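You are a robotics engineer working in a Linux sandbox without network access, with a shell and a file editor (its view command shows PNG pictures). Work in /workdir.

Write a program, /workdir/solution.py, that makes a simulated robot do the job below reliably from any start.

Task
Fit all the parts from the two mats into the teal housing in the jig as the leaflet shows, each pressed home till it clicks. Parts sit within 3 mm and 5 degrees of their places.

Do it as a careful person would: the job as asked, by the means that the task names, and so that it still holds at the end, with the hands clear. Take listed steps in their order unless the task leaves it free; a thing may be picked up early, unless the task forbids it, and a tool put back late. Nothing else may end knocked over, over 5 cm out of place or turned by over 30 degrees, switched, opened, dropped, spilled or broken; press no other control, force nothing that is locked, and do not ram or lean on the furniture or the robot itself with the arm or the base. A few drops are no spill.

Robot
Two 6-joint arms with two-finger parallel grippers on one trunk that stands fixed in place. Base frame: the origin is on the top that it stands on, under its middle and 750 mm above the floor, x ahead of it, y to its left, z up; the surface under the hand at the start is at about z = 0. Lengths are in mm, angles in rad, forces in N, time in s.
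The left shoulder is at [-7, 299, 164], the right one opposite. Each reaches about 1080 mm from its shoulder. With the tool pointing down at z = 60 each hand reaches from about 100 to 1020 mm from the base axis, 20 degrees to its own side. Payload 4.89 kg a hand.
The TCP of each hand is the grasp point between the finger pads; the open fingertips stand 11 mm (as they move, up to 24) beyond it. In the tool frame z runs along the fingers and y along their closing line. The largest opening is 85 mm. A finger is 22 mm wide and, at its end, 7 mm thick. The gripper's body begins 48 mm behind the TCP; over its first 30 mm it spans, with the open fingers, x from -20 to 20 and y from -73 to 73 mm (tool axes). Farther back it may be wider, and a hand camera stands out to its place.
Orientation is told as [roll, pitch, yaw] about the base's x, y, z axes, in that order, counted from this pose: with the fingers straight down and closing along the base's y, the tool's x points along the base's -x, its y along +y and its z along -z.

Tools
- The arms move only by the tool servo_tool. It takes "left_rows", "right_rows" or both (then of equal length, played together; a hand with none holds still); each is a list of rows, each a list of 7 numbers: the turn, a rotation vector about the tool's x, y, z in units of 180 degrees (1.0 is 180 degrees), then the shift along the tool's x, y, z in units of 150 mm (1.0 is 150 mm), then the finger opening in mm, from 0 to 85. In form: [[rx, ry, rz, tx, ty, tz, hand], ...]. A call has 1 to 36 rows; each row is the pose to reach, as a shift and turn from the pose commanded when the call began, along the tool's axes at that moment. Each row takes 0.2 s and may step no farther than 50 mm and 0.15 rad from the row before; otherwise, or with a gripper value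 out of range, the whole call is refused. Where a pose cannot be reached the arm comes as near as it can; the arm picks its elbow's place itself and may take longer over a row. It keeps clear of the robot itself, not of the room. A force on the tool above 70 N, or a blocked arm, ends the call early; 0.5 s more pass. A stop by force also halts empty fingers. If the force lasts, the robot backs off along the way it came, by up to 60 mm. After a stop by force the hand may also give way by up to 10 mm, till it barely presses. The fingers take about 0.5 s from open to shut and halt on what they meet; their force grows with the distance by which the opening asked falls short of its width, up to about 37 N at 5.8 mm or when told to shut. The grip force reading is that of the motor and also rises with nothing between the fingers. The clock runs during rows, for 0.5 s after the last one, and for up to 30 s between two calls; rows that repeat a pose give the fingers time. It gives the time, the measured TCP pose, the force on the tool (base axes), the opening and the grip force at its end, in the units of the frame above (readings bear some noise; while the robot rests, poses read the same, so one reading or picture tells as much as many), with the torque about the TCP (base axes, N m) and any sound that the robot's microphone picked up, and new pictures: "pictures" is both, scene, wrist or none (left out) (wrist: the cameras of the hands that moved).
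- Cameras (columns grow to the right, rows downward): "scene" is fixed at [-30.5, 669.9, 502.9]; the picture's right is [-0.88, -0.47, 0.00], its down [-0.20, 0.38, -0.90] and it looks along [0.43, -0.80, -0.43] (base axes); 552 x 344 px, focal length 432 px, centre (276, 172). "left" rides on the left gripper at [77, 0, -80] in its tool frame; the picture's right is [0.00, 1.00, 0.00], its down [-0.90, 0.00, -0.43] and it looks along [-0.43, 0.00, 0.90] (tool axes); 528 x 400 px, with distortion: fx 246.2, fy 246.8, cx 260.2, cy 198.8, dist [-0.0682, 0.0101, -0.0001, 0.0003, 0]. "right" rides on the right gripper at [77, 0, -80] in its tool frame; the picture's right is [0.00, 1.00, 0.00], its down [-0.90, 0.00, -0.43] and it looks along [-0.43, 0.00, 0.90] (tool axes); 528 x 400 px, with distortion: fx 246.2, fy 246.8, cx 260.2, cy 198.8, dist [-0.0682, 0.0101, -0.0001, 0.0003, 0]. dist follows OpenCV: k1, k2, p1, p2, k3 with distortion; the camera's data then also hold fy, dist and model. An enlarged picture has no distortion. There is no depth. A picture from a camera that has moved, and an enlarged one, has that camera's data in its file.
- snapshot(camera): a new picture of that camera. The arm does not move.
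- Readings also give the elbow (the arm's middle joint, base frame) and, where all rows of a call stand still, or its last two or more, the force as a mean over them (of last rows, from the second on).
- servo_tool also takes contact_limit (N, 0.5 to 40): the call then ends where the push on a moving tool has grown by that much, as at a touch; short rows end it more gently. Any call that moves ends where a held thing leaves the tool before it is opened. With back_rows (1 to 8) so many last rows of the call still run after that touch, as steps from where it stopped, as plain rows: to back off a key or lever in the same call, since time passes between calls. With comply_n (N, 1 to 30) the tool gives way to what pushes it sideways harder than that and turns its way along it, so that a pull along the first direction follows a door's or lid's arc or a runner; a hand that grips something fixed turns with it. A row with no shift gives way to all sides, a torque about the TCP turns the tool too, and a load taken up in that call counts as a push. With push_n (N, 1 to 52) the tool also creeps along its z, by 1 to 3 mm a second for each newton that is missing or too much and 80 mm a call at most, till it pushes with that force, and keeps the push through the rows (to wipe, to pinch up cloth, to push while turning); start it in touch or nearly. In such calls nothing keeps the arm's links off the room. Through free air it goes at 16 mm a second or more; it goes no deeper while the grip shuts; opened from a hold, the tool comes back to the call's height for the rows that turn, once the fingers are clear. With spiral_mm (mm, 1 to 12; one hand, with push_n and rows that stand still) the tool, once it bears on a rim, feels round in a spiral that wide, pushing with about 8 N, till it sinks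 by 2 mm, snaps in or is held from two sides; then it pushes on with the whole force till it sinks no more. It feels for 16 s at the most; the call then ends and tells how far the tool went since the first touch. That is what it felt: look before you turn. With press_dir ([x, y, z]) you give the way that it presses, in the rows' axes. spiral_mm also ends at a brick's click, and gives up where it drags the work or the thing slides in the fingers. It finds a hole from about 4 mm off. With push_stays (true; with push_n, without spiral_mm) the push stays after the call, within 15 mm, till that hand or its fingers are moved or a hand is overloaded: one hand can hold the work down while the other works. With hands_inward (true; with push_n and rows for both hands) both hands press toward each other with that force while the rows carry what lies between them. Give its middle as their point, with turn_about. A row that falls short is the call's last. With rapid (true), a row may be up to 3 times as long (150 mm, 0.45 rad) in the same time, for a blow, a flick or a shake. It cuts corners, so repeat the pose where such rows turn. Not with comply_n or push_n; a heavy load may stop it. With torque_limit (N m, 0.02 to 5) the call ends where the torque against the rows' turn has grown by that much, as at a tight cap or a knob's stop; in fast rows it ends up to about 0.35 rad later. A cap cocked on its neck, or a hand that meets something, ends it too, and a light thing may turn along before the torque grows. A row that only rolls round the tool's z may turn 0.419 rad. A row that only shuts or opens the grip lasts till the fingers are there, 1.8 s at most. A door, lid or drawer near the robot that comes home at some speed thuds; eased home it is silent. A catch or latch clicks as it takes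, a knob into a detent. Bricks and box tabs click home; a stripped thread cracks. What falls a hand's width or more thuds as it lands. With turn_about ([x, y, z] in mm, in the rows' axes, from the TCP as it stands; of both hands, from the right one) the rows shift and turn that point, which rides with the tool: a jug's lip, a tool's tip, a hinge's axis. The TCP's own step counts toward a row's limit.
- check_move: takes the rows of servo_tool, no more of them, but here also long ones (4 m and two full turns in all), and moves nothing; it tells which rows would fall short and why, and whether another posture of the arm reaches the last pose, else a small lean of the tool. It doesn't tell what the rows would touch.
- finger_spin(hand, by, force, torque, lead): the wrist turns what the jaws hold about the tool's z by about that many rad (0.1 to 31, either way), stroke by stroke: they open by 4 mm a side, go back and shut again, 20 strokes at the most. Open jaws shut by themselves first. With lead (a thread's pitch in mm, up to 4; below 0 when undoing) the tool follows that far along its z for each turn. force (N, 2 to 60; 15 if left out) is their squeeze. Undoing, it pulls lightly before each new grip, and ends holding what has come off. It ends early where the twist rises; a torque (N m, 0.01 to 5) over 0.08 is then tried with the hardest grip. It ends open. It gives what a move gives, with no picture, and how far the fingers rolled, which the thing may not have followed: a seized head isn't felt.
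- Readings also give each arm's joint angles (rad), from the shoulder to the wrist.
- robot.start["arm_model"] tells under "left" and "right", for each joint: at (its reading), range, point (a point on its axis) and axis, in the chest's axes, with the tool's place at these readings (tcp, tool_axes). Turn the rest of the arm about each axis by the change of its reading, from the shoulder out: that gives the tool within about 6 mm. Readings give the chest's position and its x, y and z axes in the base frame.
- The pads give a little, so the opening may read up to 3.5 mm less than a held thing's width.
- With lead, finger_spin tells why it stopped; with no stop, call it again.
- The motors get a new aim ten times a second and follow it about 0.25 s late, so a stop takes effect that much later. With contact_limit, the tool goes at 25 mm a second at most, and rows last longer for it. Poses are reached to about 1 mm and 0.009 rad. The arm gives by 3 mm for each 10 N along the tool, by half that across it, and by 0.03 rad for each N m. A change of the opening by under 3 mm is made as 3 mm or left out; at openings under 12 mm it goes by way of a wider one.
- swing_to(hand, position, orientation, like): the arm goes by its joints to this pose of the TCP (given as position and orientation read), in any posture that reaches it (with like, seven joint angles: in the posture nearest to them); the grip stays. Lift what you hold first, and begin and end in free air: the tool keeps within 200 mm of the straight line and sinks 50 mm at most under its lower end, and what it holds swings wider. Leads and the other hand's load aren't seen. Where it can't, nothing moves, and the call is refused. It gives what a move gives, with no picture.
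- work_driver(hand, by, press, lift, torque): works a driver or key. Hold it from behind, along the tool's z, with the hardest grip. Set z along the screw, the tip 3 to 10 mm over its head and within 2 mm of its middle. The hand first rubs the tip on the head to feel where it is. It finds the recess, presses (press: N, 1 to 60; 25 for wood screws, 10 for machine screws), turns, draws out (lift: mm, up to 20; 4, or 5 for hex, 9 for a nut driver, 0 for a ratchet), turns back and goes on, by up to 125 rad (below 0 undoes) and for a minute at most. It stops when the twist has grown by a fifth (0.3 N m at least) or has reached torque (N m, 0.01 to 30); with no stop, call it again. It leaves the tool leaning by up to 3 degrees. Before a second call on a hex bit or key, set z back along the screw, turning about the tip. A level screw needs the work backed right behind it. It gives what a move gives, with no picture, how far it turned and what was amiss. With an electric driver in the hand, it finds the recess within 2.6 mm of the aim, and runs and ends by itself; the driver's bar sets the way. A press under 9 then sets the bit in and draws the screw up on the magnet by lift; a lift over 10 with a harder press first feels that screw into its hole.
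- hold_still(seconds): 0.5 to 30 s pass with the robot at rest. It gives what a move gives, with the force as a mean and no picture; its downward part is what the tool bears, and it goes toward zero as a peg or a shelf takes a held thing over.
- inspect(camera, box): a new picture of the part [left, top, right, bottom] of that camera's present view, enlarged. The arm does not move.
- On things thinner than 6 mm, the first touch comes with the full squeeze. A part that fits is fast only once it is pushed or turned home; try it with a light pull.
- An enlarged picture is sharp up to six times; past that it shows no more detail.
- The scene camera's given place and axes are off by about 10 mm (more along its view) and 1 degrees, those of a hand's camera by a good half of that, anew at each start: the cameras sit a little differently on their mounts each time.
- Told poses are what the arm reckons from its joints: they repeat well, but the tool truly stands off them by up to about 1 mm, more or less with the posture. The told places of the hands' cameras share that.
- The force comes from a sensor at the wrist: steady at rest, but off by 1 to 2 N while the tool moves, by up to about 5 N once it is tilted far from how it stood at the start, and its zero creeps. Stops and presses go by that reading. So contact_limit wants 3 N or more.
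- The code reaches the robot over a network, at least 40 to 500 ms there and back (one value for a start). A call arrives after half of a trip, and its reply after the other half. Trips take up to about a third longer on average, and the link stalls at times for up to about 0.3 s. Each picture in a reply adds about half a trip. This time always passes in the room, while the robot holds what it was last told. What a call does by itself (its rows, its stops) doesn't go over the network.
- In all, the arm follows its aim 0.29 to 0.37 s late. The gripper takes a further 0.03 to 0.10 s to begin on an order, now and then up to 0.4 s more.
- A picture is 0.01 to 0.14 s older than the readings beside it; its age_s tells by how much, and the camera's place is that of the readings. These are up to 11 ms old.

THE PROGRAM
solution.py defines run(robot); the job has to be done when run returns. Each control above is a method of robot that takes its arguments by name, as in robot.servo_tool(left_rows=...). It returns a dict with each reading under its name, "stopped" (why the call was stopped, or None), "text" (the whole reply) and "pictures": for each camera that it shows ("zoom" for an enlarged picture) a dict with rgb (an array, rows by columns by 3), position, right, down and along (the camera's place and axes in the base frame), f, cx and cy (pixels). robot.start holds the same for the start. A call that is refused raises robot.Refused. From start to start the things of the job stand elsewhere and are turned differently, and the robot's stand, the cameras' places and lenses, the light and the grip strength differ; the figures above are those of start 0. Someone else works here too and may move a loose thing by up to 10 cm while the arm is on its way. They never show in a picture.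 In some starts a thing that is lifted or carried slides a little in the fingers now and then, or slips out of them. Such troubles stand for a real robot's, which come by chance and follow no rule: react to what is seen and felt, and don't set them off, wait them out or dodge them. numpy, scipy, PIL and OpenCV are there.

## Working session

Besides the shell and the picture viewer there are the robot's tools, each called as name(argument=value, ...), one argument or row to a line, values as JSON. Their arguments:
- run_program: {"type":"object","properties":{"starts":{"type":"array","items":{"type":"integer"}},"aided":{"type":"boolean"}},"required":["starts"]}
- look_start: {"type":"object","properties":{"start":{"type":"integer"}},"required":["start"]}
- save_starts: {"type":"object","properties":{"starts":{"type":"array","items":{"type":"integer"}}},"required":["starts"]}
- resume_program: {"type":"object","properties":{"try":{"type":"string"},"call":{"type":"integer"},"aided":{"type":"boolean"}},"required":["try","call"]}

Start 0 reads:
clock: 0.0
left_position: [473.0, 39.0, 297.4]
left_orientation: [0.0, 0.0, 0.0]
left_contact_force: [0.0, 0.0, 0.0]
left_moment: [0.0, 0.0, 0.0]
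left_opening: 85.2
left_gripper_force: 0.1
left_joint angles: [0.504, 0.134, 0.0, 1.553, 1.688, 1.571, 0.506]
left_elbow: [106.1, 387.0, 585.0]
right_position: [512.3, -482.9, 336.7]
right_orientation: [0.0, 0.0, 0.002]
right_contact_force: [0.0, 0.0, 0.0]
right_moment: [0.0, 0.0, 0.0]
right_opening: 85.2
right_gripper_force: 0.1
right_joint angles: [-0.436, -0.131, 0.0, 1.719, 1.588, 1.571, -0.438]
right_elbow: [13.1, -389.9, 585.0]
chest position: [-0.0, -0.0, 164.0]
chest axes: [[1.0, 0.0, 0.0], [0.0, 1.0, 0.0], [0.0, 0.0, 1.0]]
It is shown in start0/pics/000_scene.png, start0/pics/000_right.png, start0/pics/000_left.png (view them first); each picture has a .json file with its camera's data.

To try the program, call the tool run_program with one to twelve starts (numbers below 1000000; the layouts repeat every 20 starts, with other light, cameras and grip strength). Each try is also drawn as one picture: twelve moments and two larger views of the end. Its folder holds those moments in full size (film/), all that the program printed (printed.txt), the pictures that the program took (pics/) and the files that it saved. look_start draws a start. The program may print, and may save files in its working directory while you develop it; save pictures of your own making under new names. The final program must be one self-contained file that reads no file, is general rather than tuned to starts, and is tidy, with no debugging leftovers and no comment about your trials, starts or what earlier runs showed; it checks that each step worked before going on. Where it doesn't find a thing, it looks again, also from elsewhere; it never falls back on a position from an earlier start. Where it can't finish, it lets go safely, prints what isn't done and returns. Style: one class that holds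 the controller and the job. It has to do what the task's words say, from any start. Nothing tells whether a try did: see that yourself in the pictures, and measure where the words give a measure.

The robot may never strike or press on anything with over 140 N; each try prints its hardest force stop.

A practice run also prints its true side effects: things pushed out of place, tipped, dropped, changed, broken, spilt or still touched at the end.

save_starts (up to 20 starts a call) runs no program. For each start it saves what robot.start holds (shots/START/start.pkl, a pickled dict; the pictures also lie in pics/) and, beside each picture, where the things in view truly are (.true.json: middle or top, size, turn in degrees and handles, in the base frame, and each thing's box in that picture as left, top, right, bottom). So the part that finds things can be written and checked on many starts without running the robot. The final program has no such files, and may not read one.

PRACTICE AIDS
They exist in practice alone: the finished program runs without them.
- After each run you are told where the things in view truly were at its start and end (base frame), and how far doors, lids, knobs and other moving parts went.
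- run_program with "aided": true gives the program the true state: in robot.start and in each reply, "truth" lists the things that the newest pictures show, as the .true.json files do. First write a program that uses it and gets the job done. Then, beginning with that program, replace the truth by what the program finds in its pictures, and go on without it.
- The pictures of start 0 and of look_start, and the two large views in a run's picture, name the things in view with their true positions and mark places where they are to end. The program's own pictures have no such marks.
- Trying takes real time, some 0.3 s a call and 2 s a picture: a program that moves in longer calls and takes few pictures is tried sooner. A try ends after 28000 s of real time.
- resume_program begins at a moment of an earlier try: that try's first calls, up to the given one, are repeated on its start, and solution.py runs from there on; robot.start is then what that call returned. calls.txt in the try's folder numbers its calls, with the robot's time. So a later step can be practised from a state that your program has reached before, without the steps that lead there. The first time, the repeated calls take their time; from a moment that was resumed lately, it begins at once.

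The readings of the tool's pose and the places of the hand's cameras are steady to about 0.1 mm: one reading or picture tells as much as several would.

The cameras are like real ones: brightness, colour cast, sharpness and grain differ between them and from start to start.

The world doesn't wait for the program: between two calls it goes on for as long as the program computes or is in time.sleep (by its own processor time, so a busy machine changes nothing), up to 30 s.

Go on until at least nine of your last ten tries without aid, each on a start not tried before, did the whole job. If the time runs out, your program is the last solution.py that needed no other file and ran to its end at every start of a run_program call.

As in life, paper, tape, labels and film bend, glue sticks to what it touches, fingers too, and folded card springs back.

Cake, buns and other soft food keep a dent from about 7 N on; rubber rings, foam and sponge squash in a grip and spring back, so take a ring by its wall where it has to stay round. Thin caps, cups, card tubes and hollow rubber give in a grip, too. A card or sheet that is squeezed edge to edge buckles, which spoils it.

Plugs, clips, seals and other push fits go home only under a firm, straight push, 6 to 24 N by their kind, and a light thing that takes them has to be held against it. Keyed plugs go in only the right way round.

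```bash
cd /workdir; ls -laR . | head -50; for f in start0/pics/*.json; do echo $f; cat $f; echo; done; nproc; free -g; python3 -c "import cv2, numpy, scipy; print(cv2.__version__, numpy.__version__, scipy.__version__)"
```

```text
.:
total 16
drwxr-xr-x  4 agent agent 4096 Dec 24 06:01 .
drwxr-xr-x 22 root  root  4096 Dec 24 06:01 ..
drwxr-xr-x  2 agent agent 4096 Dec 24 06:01 pics
drwxr-xr-x  3 agent agent 4096 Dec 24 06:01 start0

./pics:
total 8
drwxr-xr-x 2 agent agent 4096 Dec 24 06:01 .
drwxr-xr-x 4 agent agent 4096 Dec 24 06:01 ..

./start0:
total 12
drwxr-xr-x 3 agent agent 4096 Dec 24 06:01 .
drwxr-xr-x 4 agent agent 4096 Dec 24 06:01 ..
drwxr-xr-x 2 agent agent 4096 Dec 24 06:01 pics

./start0/pics:
total 912
drwxr-xr-x 2 agent agent   4096 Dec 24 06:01 .
drwxr-xr-x 3 agent agent   4096 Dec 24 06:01 ..
-rw-r--r-- 1 agent agent    272 Jan  1  1970 000_left.json
-rw-r--r-- 1 agent agent 305708 Jan  1  1970 000_left.png
-rw-r--r-- 1 agent agent    270 Jan  1  1970 000_right.json
-rw-r--r-- 1 agent agent 312824 Jan  1  1970 000_right.png
-rw-r--r-- 1 agent agent    196 Jan  1  1970 000_scene.json
-rw-r--r-- 1 agent agent 287108 Jan  1  1970 000_scene.png
start0/pics/000_left.json
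{"position": [395.2, 38.2, 378.2], "right": [-0.0004, 1.0, -0.0002], "down": [0.9032, 0.0005, 0.4293], "along": [0.4293, -0.0001, -0.9032], "f": 246.2, "cx": 260.2, "cy": 198.8, "fy": 246.8, "dist": [-0.0682, 0.0101, -0.0001, 0.0003, 0], "model": "radial", "age_s": 0.045}
start0/pics/000_right.json
{"position": [434.6, -482.9, 416.3], "right": [-0.001, 1.0, 0.0004], "down": [0.9025, 0.0006, 0.4306], "along": [0.4306, 0.0008, -0.9025], "f": 246.2, "cx": 260.2, "cy": 198.8, "fy": 246.8, "dist": [-0.0682, 0.0101, -0.0001, 0.0003, 0], "model": "radial", "age_s": 0.03}
start0/pics/000_scene.json
{"position": [-30.5, 669.9, 502.9], "right": [-0.8808, -0.4734, 0.0], "down": [-0.2025, 0.3768, -0.9039], "along": [0.4279, -0.7962, -0.4278], "f": 432.1, "cx": 276.0, "cy": 172.0, "age_s": 0.035}
2
               total        used        free      shared  buff/cache   available
Mem:               3           0           3           0           0           3
Swap:              0           0           0
4.12.0 2.3.5 1.16.1
```

View /workdir/start0/pics/000_scene.png

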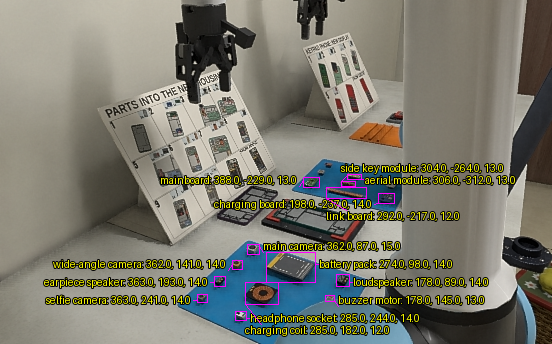

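View /workdir/start0/pics/000_left.png

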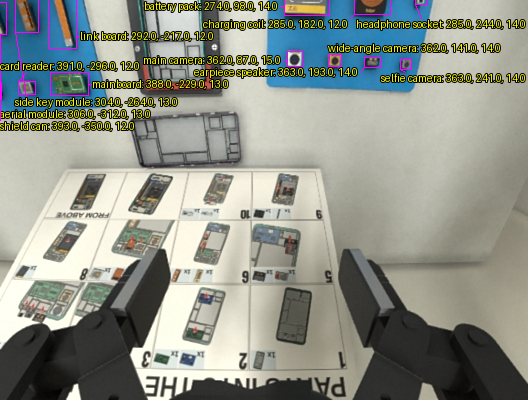

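View /workdir/start0/pics/000_right.png

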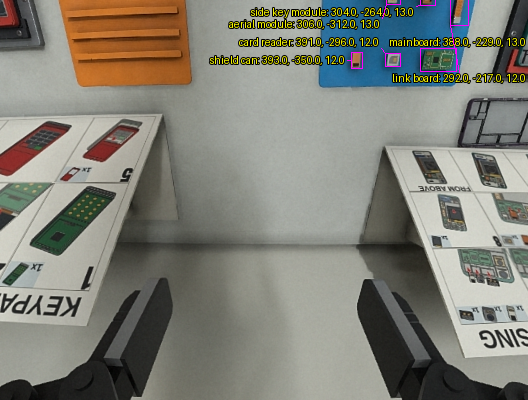

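save_starts(
  starts=[0,1,2,3,4,5,6,7,8,9,10,11,12,13,14,15,16,17,18,19],
)

```text
shots/0: start.pkl, pics/000_scene.true.json, pics/000_right.true.json, pics/000_left.true.json
shots/1: start.pkl, pics/000_scene.true.json, pics/000_right.true.json, pics/000_left.true.json
shots/2: start.pkl, pics/000_scene.true.json, pics/000_right.true.json, pics/000_left.true.json
shots/3: start.pkl, pics/000_scene.true.json, pics/000_right.true.json, pics/000_left.true.json
shots/4: start.pkl, pics/000_scene.true.json, pics/000_right.true.json, pics/000_left.true.json
shots/5: start.pkl, pics/000_scene.true.json, pics/000_right.true.json, pics/000_left.true.json
shots/6: start.pkl, pics/000_scene.true.json, pics/000_right.true.json, pics/000_left.true.json
shots/7: start.pkl, pics/000_scene.true.json, pics/000_right.true.json, pics/000_left.true.json
shots/8: start.pkl, pics/000_scene.true.json, pics/000_right.true.json, pics/000_left.true.json
shots/9: start.pkl, pics/000_scene.true.json, pics/000_right.true.json, pics/000_left.true.json
shots/10: start.pkl, pics/000_scene.true.json, pics/000_right.true.json, pics/000_left.true.json
shots/11: start.pkl, pics/000_scene.true.json, pics/000_right.true.json, pics/000_left.true.json
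shots/12: start.pkl, pics/000_scene.true.json, pics/000_right.true.json, pics/000_left.true.json
shots/13: start.pkl, pics/000_scene.true.json, pics/000_right.true.json, pics/000_left.true.json
shots/14: start.pkl, pics/000_scene.true.json, pics/000_right.true.json, pics/000_left.true.json
shots/15: start.pkl, pics/000_scene.true.json, pics/000_right.true.json, pics/000_left.true.json
shots/16: start.pkl, pics/000_scene.true.json, pics/000_right.true.json, pics/000_left.true.json
shots/17: start.pkl, pics/000_scene.true.json, pics/000_right.true.json, pics/000_left.true.json
shots/18: start.pkl, pics/000_scene.true.json, pics/000_right.true.json, pics/000_left.true.json
shots/19: start.pkl, pics/000_scene.true.json, pics/000_right.true.json, pics/000_left.true.json
```

look_start(
  start=1,
)

```text
clock: 0.0
left_position: [644.7, 62.4, 257.1]
left_orientation: [0.0, 0.0, 0.0]
left_contact_force: [0.0, 0.0, 0.0]
left_moment: [0.0, 0.0, 0.0]
left_opening: 85.1
left_gripper_force: 0.1
left_joint angles: [0.353, 0.445, 0.0, 1.25, 1.695, 1.571, 0.353]
left_elbow: [229.1, 349.9, 547.8]
right_position: [538.3, -463.8, 302.5]
right_orientation: [0.0, -0.002, 0.0]
right_contact_force: [0.0, 0.0, 0.0]
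right_moment: [0.0, 0.0, 0.0]
right_opening: 85.1
right_gripper_force: 0.0
right_joint angles: [-0.375, -0.066, 0.0, 1.749, 1.682, 1.571, -0.375]
right_elbow: [36.2, -403.0, 587.9]
chest position: [0.2, -0.1, 163.8]
chest axes: [[1.0, 0.0, 0.0], [0.0, 1.0, 0.0], [0.0, 0.0, 1.0]]
pictures: runs/002_start1/pics/000_scene.png, runs/002_start1/pics/000_right.png, runs/002_start1/pics/000_left.png
```

```bash
cd /workdir; cat shots/0/pics/000_scene.true.json; echo; cat shots/0/pics/000_left.true.json; echo; python3 -c "
import pickle
d=pickle.load(open('shots/0/start.pkl','rb'))
for k,v in d.items():
    if k=='pictures':
        for c,p in v.items(): print(c,{a:(b if a!='rgb' else b.shape) for a,b in p.items()})
    else: print(k,v)
"
```

```text
{"time_s": 0.0, "things": [{"name": "main camera", "centre": [362.0, 87.0, 15.0], "size": [18.0, 18.0, 7.0], "yaw": -91.0, "tilt": 0, "foot_top_z": [11.0, 18.0], "box": [247, 244, 259, 254]}, {"name": "wide-angle camera", "centre": [362.0, 141.0, 14.0], "size": [14.0, 14.0, 6.0], "yaw": -91.0, "tilt": 0, "foot_top_z": [11.0, 18.0], "box": [232, 260, 242, 269]}, {"name": "earpiece speaker", "centre": [363.0, 193.0, 14.0], "size": [18.0, 10.0, 5.0], "yaw": -91.0, "tilt": 0, "foot_top_z": [11.0, 16.0], "box": [214, 276, 225, 286]}, {"name": "selfie camera", "centre": [363.0, 241.0, 14.0], "size": [11.0, 11.0, 5.0], "yaw": -91.0, "tilt": 0, "foot_top_z": [11.0, 16.0], "box": [197, 294, 207, 302]}, {"name": "headphone socket", "centre": [285.0, 244.0, 14.0], "size": [8.0, 15.0, 5.0], "yaw": -91.0, "tilt": 0, "foot_top_z": [11.0, 16.0], "box": [235, 311, 246, 320]}, {"name": "mainboard", "centre": [388.0, -229.0, 13.0], "size": [46.0, 26.0, 4.0], "yaw": -88.0, "tilt": 0, "foot_top_z": [11.0, 15.0], "box": [303, 177, 319, 187]}, {"name":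 "battery pack", "centre": [274.0, 98.0, 14.0], "size": [52.0, 73.0, 6.0], "yaw": -91.0, "tilt": 0, "foot_top_z": [11.0, 17.0], "box": [266, 252, 315, 282]}, {"name": "side key module", "centre": [304.0, -264.0, 13.0], "size": [12.0, 34.0, 3.0], "yaw": -88.0, "tilt": 0, "foot_top_z": [11.0, 14.0], "box": [341, 181, 355, 186]}, {"name": "aerial module", "centre": [306.0, -312.0, 13.0], "size": [12.0, 33.0, 3.0], "yaw": -88.0, "tilt": 0, "foot_top_z": [11.0, 14.0], "box": [347, 174, 361, 179]}, {"name": "buzzer motor", "centre": [178.0, 145.0, 13.0], "size": [16.0, 10.0, 5.0], "yaw": -91.0, "tilt": 0, "foot_top_z": [11.0, 16.0], "box": [325, 295, 334, 301]}, {"name": "loudspeaker", "centre": [178.0, 89.0, 14.0], "size": [21.0, 16.0, 5.0], "yaw": -91.0, "tilt": 0, "foot_top_z": [11.0, 16.0], "box": [336, 274, 349, 286]}, {"name": "charging board", "centre": [198.0, -237.0, 14.0], "size": [39.0, 28.0, 5.0], "yaw": -88.0, "tilt": 0, "foot_top_z": [11.0, 16.0], "box": [378, 193, 394, 203]}, {"name": "card reader", "centre": [391.0, -296.0, 12.0], "size": [17.0, 16.0, 3.0], "yaw": -88.0, "tilt": 0, "foot_top_z": [11.0, 14.0]}, {"name": "shield can", "centre": [393.0, -350.0, 12.0], "size": [12.0, 20.0, 3.0], "yaw": -88.0, "tilt": 0, "foot_top_z": [11.0, 14.0]}, {"name": "charging coil", "centre": [285.0, 182.0, 12.0], "size": [40.0, 44.0, 2.0], "yaw": -91.0, "tilt": 0, "foot_top_z": [11.0, 13.0], "box": [245, 282, 278, 304]}, {"name": "link board", "centre": [292.0, -217.0, 12.0], "size": [9.0, 99.0, 3.0], "yaw": -88.0, "tilt": 0, "foot_top_z": [11.0, 14.0], "box": [326, 187, 366, 198]}]}
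{"time_s": 0.0, "things": [{"name": "main camera", "centre": [362.0, 87.0, 15.0], "size": [18.0, 18.0, 7.0], "yaw": -91.0, "tilt": 0, "foot_top_z": [11.0, 18.0], "box": [287, 51, 302, 66]}, {"name": "wide-angle camera", "centre": [362.0, 141.0, 14.0], "size": [14.0, 14.0, 6.0], "yaw": -91.0, "tilt": 0, "foot_top_z": [11.0, 18.0], "box": [328, 54, 341, 66]}, {"name": "earpiece speaker", "centre": [363.0, 193.0, 14.0], "size": [18.0, 10.0, 5.0], "yaw": -91.0, "tilt": 0, "foot_top_z": [11.0, 16.0], "box": [364, 57, 380, 67]}, {"name": "selfie camera", "centre": [363.0, 241.0, 14.0], "size": [11.0, 11.0, 5.0], "yaw": -91.0, "tilt": 0, "foot_top_z": [11.0, 16.0], "box": [400, 59, 411, 69]}, {"name": "headphone socket", "centre": [285.0, 244.0, 14.0], "size": [8.0, 15.0, 5.0], "yaw": -91.0, "tilt": 0, "foot_top_z": [11.0, 16.0], "box": [415, -11, 427, 4]}, {"name": "mainboard", "centre": [388.0, -229.0, 13.0], "size": [46.0, 26.0, 4.0], "yaw": -88.0, "tilt": 0, "foot_top_z": [11.0, 15.0], "box": [50, 72, 88, 95]}, {"name": "battery pack", "centre": [274.0, 98.0, 14.0], "size": [52.0, 73.0, 6.0], "yaw": -91.0, "tilt": 0, "foot_top_z": [11.0, 17.0], "box": [284, -18, 329, 15]}, {"name": "side key module", "centre": [304.0, -264.0, 13.0], "size": [12.0, 34.0, 3.0], "yaw": -88.0, "tilt": 0, "foot_top_z": [11.0, 14.0], "box": [15, -1, 38, 32]}, {"name": "aerial module", "centre": [306.0, -312.0, 13.0], "size": [12.0, 33.0, 3.0], "yaw": -88.0, "tilt": 0, "foot_top_z": [11.0, 14.0], "box": [-11, 2, 6, 34]}, {"name": "buzzer motor", "centre": [178.0, 145.0, 13.0], "size": [16.0, 10.0, 5.0], "yaw": -91.0, "tilt": 0, "foot_top_z": [11.0, 16.0]}, {"name": "loudspeaker", "centre": [178.0, 89.0, 14.0], "size": [21.0, 16.0, 5.0], "yaw": -91.0, "tilt": 0, "foot_top_z": [11.0, 16.0]}, {"name":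 "charging board", "centre": [198.0, -237.0, 14.0], "size": [39.0, 28.0, 5.0], "yaw": -88.0, "tilt": 0, "foot_top_z": [11.0, 16.0]}, {"name": "card reader", "centre": [391.0, -296.0, 12.0], "size": [17.0, 16.0, 3.0], "yaw": -88.0, "tilt": 0, "foot_top_z": [11.0, 14.0], "box": [18, 81, 35, 94]}, {"name": "shield can", "centre": [393.0, -350.0, 12.0], "size": [12.0, 20.0, 3.0], "yaw": -88.0, "tilt": 0, "foot_top_z": [11.0, 14.0], "box": [-14, 82, 1, 99]}, {"name": "charging coil", "centre": [285.0, 182.0, 12.0], "size": [40.0, 44.0, 2.0], "yaw": -91.0, "tilt": 0, "foot_top_z": [11.0, 13.0], "box": [354, -16, 390, 14]}, {"name": "link board", "centre": [292.0, -217.0, 12.0], "size": [9.0, 99.0, 3.0], "yaw": -88.0, "tilt": 0, "foot_top_z": [11.0, 14.0], "box": [48, -11, 76, 48]}]}
stopped None
text clock: 0.0
left_position: [473.0, 39.0, 297.4]
left_orientation: [0.0, 0.0, 0.0]
left_contact_force: [0.0, 0.0, 0.0]
left_moment: [0.0, 0.0, 0.0]
left_opening: 85.2
left_gripper_force: 0.1
left_joint angles: [0.504, 0.134, 0.0, 1.553, 1.688, 1.571, 0.506]
left_elbow: [106.1, 387.0, 585.0]
right_position: [512.3, -482.9, 336.7]
right_orientation: [0.0, 0.0, 0.002]
right_contact_force: [0.0, 0.0, 0.0]
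right_moment: [0.0, 0.0, 0.0]
right_opening: 85.2
right_gripper_force: 0.1
right_joint angles: [-0.436, -0.131, 0.0, 1.719, 1.588, 1.571, -0.438]
right_elbow: [13.1, -389.9, 585.0]
chest position: [-0.0, -0.0, 164.0]
chest axes: [[1.0, 0.0, 0.0], [0.0, 1.0, 0.0], [0.0, 0.0, 1.0]]
clock 0.0
left_position [473.0, 39.0, 297.4]
left_orientation [0.0, 0.0, 0.0]
left_contact_force [0.0, 0.0, 0.0]
left_moment [0.0, 0.0, 0.0]
left_opening 85.2
left_gripper_force 0.1
left_joint angles [0.504, 0.134, 0.0, 1.553, 1.688, 1.571, 0.506]
left_elbow [106.1, 387.0, 585.0]
right_position [512.3, -482.9, 336.7]
right_orientation [0.0, 0.0, 0.002]
right_contact_force [0.0, 0.0, 0.0]
right_moment [0.0, 0.0, 0.0]
right_opening 85.2
right_gripper_force 0.1
right_joint angles [-0.436, -0.131, 0.0, 1.719, 1.588, 1.571, -0.438]
right_elbow [13.1, -389.9, 585.0]
chest position [-0.0, -0.0, 164.0]
chest axes [[1.0, 0.0, 0.0], [0.0, 1.0, 0.0], [0.0, 0.0, 1.0]]
scene {'position': array([-30.5, 669.9, 502.9]), 'right': array([-0.8808, -0.4734,  0.    ]), 'down': array([-0.2025,  0.3768, -0.9039]), 'along': array([ 0.4279, -0.7962, -0.4278]), 'f': 432.1, 'cx': 276.0, 'cy': 172.0, 'age_s': 0.035, 'rgb': (344, 552, 3)}
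right {'position': array([ 434.6, -482.9,  416.3]), 'right': array([-1.e-03,  1.e+00,  4.e-04]), 'down': array([9.025e-01, 6.000e-04, 4.306e-01]), 'along': array([ 4.306e-01,  8.000e-04, -9.025e-01]), 'f': 246.2, 'cx': 260.2, 'cy': 198.8, 'fy': 246.8, 'dist': array([-0.0682,  0.0101, -0.0001,  0.0003,  0.    ]), 'model': 'radial', 'age_s': 0.03, 'rgb': (400, 528, 3)}
left {'position': array([395.2,  38.2, 378.2]), 'right': array([-4.e-04,  1.e+00, -2.e-04]), 'down': array([9.032e-01, 5.000e-04, 4.293e-01]), 'along': array([ 4.293e-01, -1.000e-04, -9.032e-01]), 'f': 246.2, 'cx': 260.2, 'cy': 198.8, 'fy': 246.8, 'dist': array([-0.0682,  0.0101, -0.0001,  0.0003,  0.    ]), 'model': 'radial', 'age_s': 0.045, 'rgb': (400, 528, 3)}
arm_model {'left': {'at': [0.50457, 0.13352, 0.0, 1.55404, 1.68704, 1.5708, 0.50545], 'range': [[-2.96706, 2.96706], [-1.65806, 1.95477], [0.0, 0.0], [0.03491, 2.86234], [-1.15192, 4.76475], [-2.96706, 2.96706], [-3.05433, 3.05433]], 'point': [[60.0, 420.0, 0.0], [-6.7, 299.2, 0.0], [-6.7, 299.2, 0.0], [106.2, 386.5, 421.2], [447.0, 198.3, 375.6], [385.5, 87.1, 375.6], [473.0, 38.8, 275.5]], 'axis': [[0.0, 0.0, -1.0], [0.4835, 0.8753, 0.0], [0.0, 0.0, 0.0], [0.4835, 0.8753, 0.0], [-0.4835, -0.8753, 0.0], [0.8753, -0.4835, -0.0006], [0.0004, -0.0003, 1.0]], 'slides': [False, False, False, False, False, False, False], 'tcp': [473.0, 38.8, 133.5], 'tool_axes': [[-1.0, -0.0008, 0.0004], [-0.0008, 1.0, 0.0003], [-0.0004, 0.0003, -1.0]]}, 'right': {'at': [-0.43668, -0.13125, 0.0, 1.71932, 1.5886, 1.56992, -0.43808], 'range': [[-2.96706, 2.96706], [-1.65806, 1.95477], [0.0, 0.0], [0.03491, 2.86234], [-1.15192, 4.76475], [-2.96706, 2.96706], [-3.05433, 3.05433]], 'point': [[60.0, -420.0, 0.0], [118.4, -295.0, 0.0], [118.4, -295.0, 0.0], [12.5, -390.1, 421.4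], [367.7, -555.9, 414.6], [421.4, -440.8, 414.6], [512.1, -483.1, 314.7]], 'axis': [[0.0, 0.0, 1.0], [0.423, 0.9061, 0.0], [0.0, 0.0, 0.0], [0.423, 0.9061, 0.0], [-0.423, -0.9061, 0.0], [-0.9061, 0.423, -0.0005], [0.0008, 0.0005, -1.0]], 'slides': [False, False, False, False, False, False, False], 'tcp': [512.2, -483.0, 172.6], 'tool_axes': [[-1.0, -0.0013, -0.0008], [-0.0013, 1.0, 0.0005], [0.0008, 0.0005, -1.0]]}}
```

View /workdir/runs/002_start1/pics/000_scene.png

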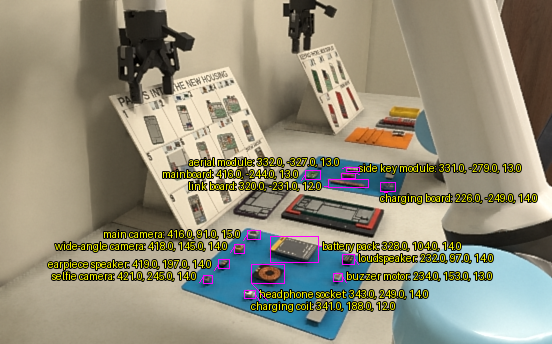

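```bash
cd /workdir; mkdir -p dev; cat > dev/lay.py <<'E'
import json,glob,pickle,numpy as np,cv2
for s in range(20):
    T={}
    for c in ['scene','left','right']:
        for t in json.load(open(f'shots/{s}/pics/000_{c}.true.json'))['things']: T[t['name']]=t
    d=pickle.load(open(f'shots/{s}/start.pkl','rb'))
    print(s,len(T),d['left_position'],d['right_position'],d['pictures']['scene']['position'],d['pictures']['left']['f'])
    print('   ',' '.join(f"{n[:6]}:{int(t['centre'][0])},{int(t['centre'][1])},{int(t['centre'][2])},{int(t['yaw'])}" for n,t in sorted(T.items())))
for c in ['scene','left']:
  ims=[pickle.load(open(f'shots/{s}/start.pkl','rb'))['pictures'][c]['rgb'][...,::-1] for s in range(20)]
  for k in range(2):
    m=np.vstack([np.hstack([ims[min(19,k*12+r*3+q)] for q in range(3)]) for r in range(4 if k==0 else 3)])
    cv2.imwrite(f'dev/m_{c}{k}.png',m)
E
python3 dev/lay.py
```

```text
0 16 [473.0, 39.0, 297.4] [512.3, -482.9, 336.7] [-30.5 669.9 502.9] 246.2
    aerial:306,-312,13,-88 batter:274,98,14,-91 buzzer:178,145,13,-91 card r:391,-296,12,-88 chargi:198,-237,14,-88 chargi:285,182,12,-91 earpie:363,193,14,-91 headph:285,244,14,-91 link b:292,-217,12,-88 loudsp:178,89,14,-91 main c:362,87,15,-91 mainbo:388,-229,13,-88 selfie:363,241,14,-91 shield:393,-350,12,-88 side k:304,-264,13,-88 wide-a:362,141,14,-91
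1 16 [644.7, 62.4, 257.1] [538.3, -463.8, 302.5] [ 95.1 706.4 410.5] 246.2
    aerial:332,-327,13,-89 batter:328,104,14,-92 buzzer:234,153,13,-92 card r:418,-312,12,-89 chargi:226,-249,14,-89 chargi:341,188,12,-92 earpie:419,197,14,-92 headph:343,249,14,-92 link b:320,-231,12,-89 loudsp:232,97,14,-92 main c:416,91,15,-92 mainbo:416,-244,13,-89 selfie:421,245,14,-92 shield:419,-366,12,-89 side k:331,-279,13,-89 wide-a:418,145,14,-92
2 16 [551.9, 101.6, 267.9] [498.0, -258.6, 310.0] [  12.1 -368.4  851.7] 246.2
    aerial:276,-254,13,-82 batter:325,155,14,-80 buzzer:223,185,13,-80 card r:360,-231,12,-82 chargi:321,240,12,-80 earpie:396,265,14,-80 leafle:614,-20,133,-90 link b:254,-160,12,-82 long c:210,262,12,-80 loudsp:232,130,14,-80 main c:414,160,15,-80 mainbo:351,-163,13,-82 selfie:388,312,14,-80 shield:367,-284,12,-82 side k:270,-206,13,-82 wide-a:405,213,14,-80
3 16 [472.2, -49.7, 274.2] [434.5, -608.0, 259.6] [ 29.4 596.5 448.1] 246.2
    aerial:287,-361,13,-100 batter:303,36,14,-95 buzzer:212,90,13,-95 card r:374,-364,12,-100 chargi:199,-264,14,-100 chargi:321,118,12,-95 earpie:400,123,14,-95 headph:327,180,14,-95 link b:295,-264,12,-100 loudsp:207,35,14,-95 main c:390,18,15,-95 mainbo:386,-297,13,-100 selfie:404,171,14,-95 shield:365,-417,12,-100 side k:296,-313,13,-100 wide-a:395,71,14,-95
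4 16 [554.5, 83.4, 333.5] [529.9, -495.9, 313.4] [ 38.4 667.1 482. ] 246.2
    aerial:314,-299,13,-91 batter:307,91,14,-86 buzzer:208,131,13,-86 card r:400,-289,12,-91 chargi:212,-216,14,-91 chargi:311,176,12,-86 earpie:389,193,14,-86 headph:308,238,14,-86 link b:307,-203,12,-91 loudsp:211,76,14,-86 main c:395,87,15,-86 mainbo:402,-221,13,-91 selfie:386,241,14,-86 shield:399,-343,12,-91 side k:315,-251,13,-91 wide-a:392,141,14,-86
5 15 [619.3, 70.9, 300.8] [542.2, -478.6, 327.0] [ -46.    44.5 1025.2] 246.2
    aerial:342,-325,13,-85 batter:270,107,14,-61 card r:427,-305,12,-85 chargi:231,-254,14,-85 chargi:237,185,12,-61 leafle:614,-70,133,-90 link b:323,-230,12,-85 long c:125,169,12,-61 loudsp:190,52,14,-61 mainbo:420,-237,13,-85 parts :328,-680,6,-90 scuffe:473,-70,5,3 shield:431,-359,12,-85 short :244,-335,12,-85 side k:338,-277,13,-85
6 16 [499.1, 256.3, 310.5] [643.7, -223.3, 300.9] [ 11.2 803.5 525.2] 246.2
    aerial:254,-182,13,-106 batter:335,209,14,-95 buzzer:243,263,13,-95 chargi:176,-76,14,-106 chargi:352,292,12,-95 earpie:431,298,14,-95 headph:357,354,14,-95 leafle:614,30,133,-90 link b:271,-87,12,-106 long c:249,341,12,-95 loudsp:239,207,14,-95 main c:422,193,15,-95 mainbo:359,-129,13,-106 selfie:434,346,14,-95 side k:267,-136,13,-106 wide-a:427,246,14,-95
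7 16 [529.1, 187.5, 327.8] [516.7, -218.4, 268.9] [ 21.4 670.6 595.6] 246.2
    aerial:250,-219,13,-99 batter:310,177,14,-93 buzzer:217,228,13,-93 card r:337,-220,12,-99 chargi:159,-125,14,-99 chargi:325,260,12,-93 earpie:404,267,14,-93 headph:329,322,14,-93 link b:254,-123,12,-99 loudsp:214,173,14,-93 main c:397,161,15,-93 mainbo:347,-153,13,-99 selfie:407,315,14,-93 shield:329,-274,12,-99 side k:257,-172,13,-99 wide-a:401,215,14,-93
8 16 [624.5, 251.8, 286.4] [510.9, -320.9, 280.0] [ 78.2 814.9 390. ] 246.2
    aerial:372,-227,13,-87 batter:289,195,14,-96 buzzer:198,251,13,-96 card r:457,-210,12,-87 chargi:263,-153,14,-87 chargi:308,277,12,-96 earpie:387,280,14,-96 headph:315,339,14,-96 link b:356,-132,12,-87 loudsp:192,196,14,-96 main c:375,175,15,-96 mainbo:453,-142,13,-87 selfie:392,328,14,-96 shield:460,-264,12,-87 side k:369,-179,13,-87 wide-a:381,229,14,-96
9 16 [550.5, 108.6, 243.0] [549.2, -482.5, 274.8] [ 110.  -951.1  394.2] 246.2
    aerial:337,-324,13,-80 batter:349,121,14,-75 card r:419,-297,12,-80 chargi:220,-264,14,-80 chargi:336,205,12,-75 earpie:409,237,14,-75 leafle:614,-70,133,-90 link b:309,-232,12,-80 loudsp:259,87,14,-75 main c:436,135,15,-75 mainbo:407,-230,13,-80 selfie:396,284,14,-75 shield:429,-350,12,-80 short :240,-344,12,-80 side k:328,-277,13,-80 wide-a:422,187,14,-75
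10 16 [552.0, -100.9, 254.7] [440.0, -458.0, 319.8] [  75.8 -336.7  991.2] 246.2
    aerial:327,-384,13,-74 batter:272,41,14,-78 card r:406,-348,12,-74 chargi:205,-336,14,-74 chargi:264,125,12,-78 leafle:614,-120,133,-90 link b:290,-294,12,-74 long c:152,142,12,-78 loudsp:180,11,14,-78 main c:360,50,15,-78 mainbo:387,-283,13,-74 scuffe:473,-120,5,3 shield:421,-400,12,-74 short :233,-413,12,-74 side k:313,-338,13,-74 teal h:308,-120,15,-90
11 11 [618.4, 175.7, 242.5] [594.5, -265.4, 324.0] [-91.5   6.7 829.7] 246.2
    batter:318,216,14,-91 chargi:157,-124,14,-99 chargi:329,300,12,-91 leafle:614,30,133,-90 link b:252,-123,12,-99 long c:224,342,12,-91 mainbo:344,-153,13,-99 parts :315,279,6,-91 scuffe:473,30,5,3 short :150,-206,12,-99 teal h:308,30,15,-90
12 16 [558.7, 50.7, 318.9] [591.8, -473.9, 339.7] [ 40.2 631.7 640.6] 246.2
    aerial:363,-310,13,-77 batter:371,97,14,-82 buzzer:269,129,13,-82 card r:444,-279,12,-77 chargi:244,-255,14,-77 chargi:369,182,12,-82 earpie:444,205,14,-82 headph:360,243,14,-82 link b:332,-219,12,-77 loudsp:277,73,14,-82 main c:460,100,15,-82 mainbo:429,-213,13,-77 selfie:438,252,14,-82 shield:456,-332,12,-77 side k:353,-263,13,-77 wide-a:452,153,14,-82
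13 16 [599.7, 301.1, 244.7] [606.8, -303.4, 250.9] [  93.4   56.3 1060.1] 246.2
    aerial:306,-227,13,-69 batter:344,234,14,-57 buzzer:238,220,13,-57 card r:382,-186,12,-69 chargi:180,-189,14,-69 chargi:306,310,12,-57 earpie:365,363,14,-57 link b:262,-141,12,-69 long c:196,285,12,-57 loudsp:269,173,14,-57 main c:423,274,15,-57 mainbo:358,-122,13,-69 shield:401,-236,12,-69 short :215,-264,12,-69 side k:289,-183,13,-69 wide-a:393,319,14,-57
14 16 [626.3, 245.7, 307.6] [482.3, -285.9, 254.6] [  39.3 -428.6  817. ] 246.2
    aerial:318,-237,13,-113 batter:313,202,14,-102 card r:402,-260,12,-113 chargi:255,-122,14,-113 chargi:340,283,12,-102 leafle:614,30,133,-90 link b:347,-145,12,-113 long c:245,344,12,-102 loudsp:217,212,14,-102 main c:397,174,15,-102 mainbo:429,-198,13,-113 parts :319,-220,6,-113 selfie:429,325,14,-102 shield:381,-310,12,-113 short :228,-200,12,-113 side k:337,-193,13,-113
15 16 [350.8, 888.5, 255.1] [388.0, 26.9, 323.3] [-320.4 1135.1  332.8] 246.2
    aerial:269,268,13,-81 batter:211,703,14,-104 buzzer:130,772,13,-104 card r:352,292,12,-81 chargi:242,782,12,-104 earpie:321,774,14,-104 headph:258,842,14,-104 link b:244,361,12,-81 loudsp:116,718,14,-104 main c:294,672,15,-104 mainbo:342,360,13,-81 selfie:333,821,14,-104 shield:360,239,12,-81 short :172,251,12,-81 side k:261,315,13,-81 wide-a:308,724,14,-104
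16 16 [626.1, 200.1, 300.3] [529.3, -317.2, 298.6] [  31.4 -130.6  974.8] 246.2
    aerial:348,-233,13,-100 batter:258,178,14,-101 card r:435,-237,12,-100 chargi:261,-135,14,-100 chargi:283,258,12,-101 leafle:614,30,133,-90 link b:356,-137,12,-100 long c:186,317,12,-101 loudsp:161,186,14,-101 main c:342,151,15,-101 mainbo:447,-170,13,-100 parts :345,-216,6,-100 shield:425,-290,12,-100 short :252,-217,12,-100 side k:357,-186,13,-100 wide-a:352,205,14,-101
17 16 [558.2, 52.0, 319.9] [442.2, -419.4, 291.4] [ 61.5 631.8 593.3] 246.2
    aerial:326,-321,13,-84 batter:333,121,14,-85 buzzer:233,157,13,-85 card r:410,-300,12,-84 chargi:214,-252,14,-84 chargi:335,205,12,-85 earpie:411,225,14,-85 headph:329,267,14,-85 link b:306,-226,12,-84 loudsp:238,102,14,-85 main c:421,119,15,-85 mainbo:403,-232,13,-84 selfie:407,272,14,-85 shield:415,-354,12,-84 side k:321,-273,13,-84 wide-a:416,173,14,-85
18 16 [555.9, 73.8, 283.3] [598.9, -365.3, 310.1] [ 35.  659.3 642.5] 246.2
    aerial:345,-272,13,-85 batter:308,137,14,-92 buzzer:214,187,13,-92 card r:429,-253,12,-85 chargi:235,-201,14,-85 chargi:322,221,12,-92 earpie:400,230,14,-92 headph:324,283,14,-92 link b:327,-177,12,-85 loudsp:212,132,14,-92 main c:396,124,15,-92 mainbo:424,-185,13,-85 selfie:402,278,14,-92 shield:434,-307,12,-85 side k:341,-224,13,-85 wide-a:398,178,14,-92
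19 16 [542.6, 143.4, 313.5] [546.7, -305.3, 335.9] [103.2 753.4 656.7] 246.2
    aerial:255,-216,13,-62 batter:291,190,14,-82 buzzer:190,223,13,-82 chargi:126,-193,14,-62 chargi:290,275,12,-82 earpie:365,297,14,-82 headph:281,336,14,-82 link b:202,-135,12,-62 loudsp:197,167,14,-82 main c:380,192,15,-82 mainbo:294,-105,13,-62 selfie:359,345,14,-82 shield:351,-213,12,-62 short :169,-263,12,-62 side k:233,-173,13,-62 wide-a:372,245,14,-82
```

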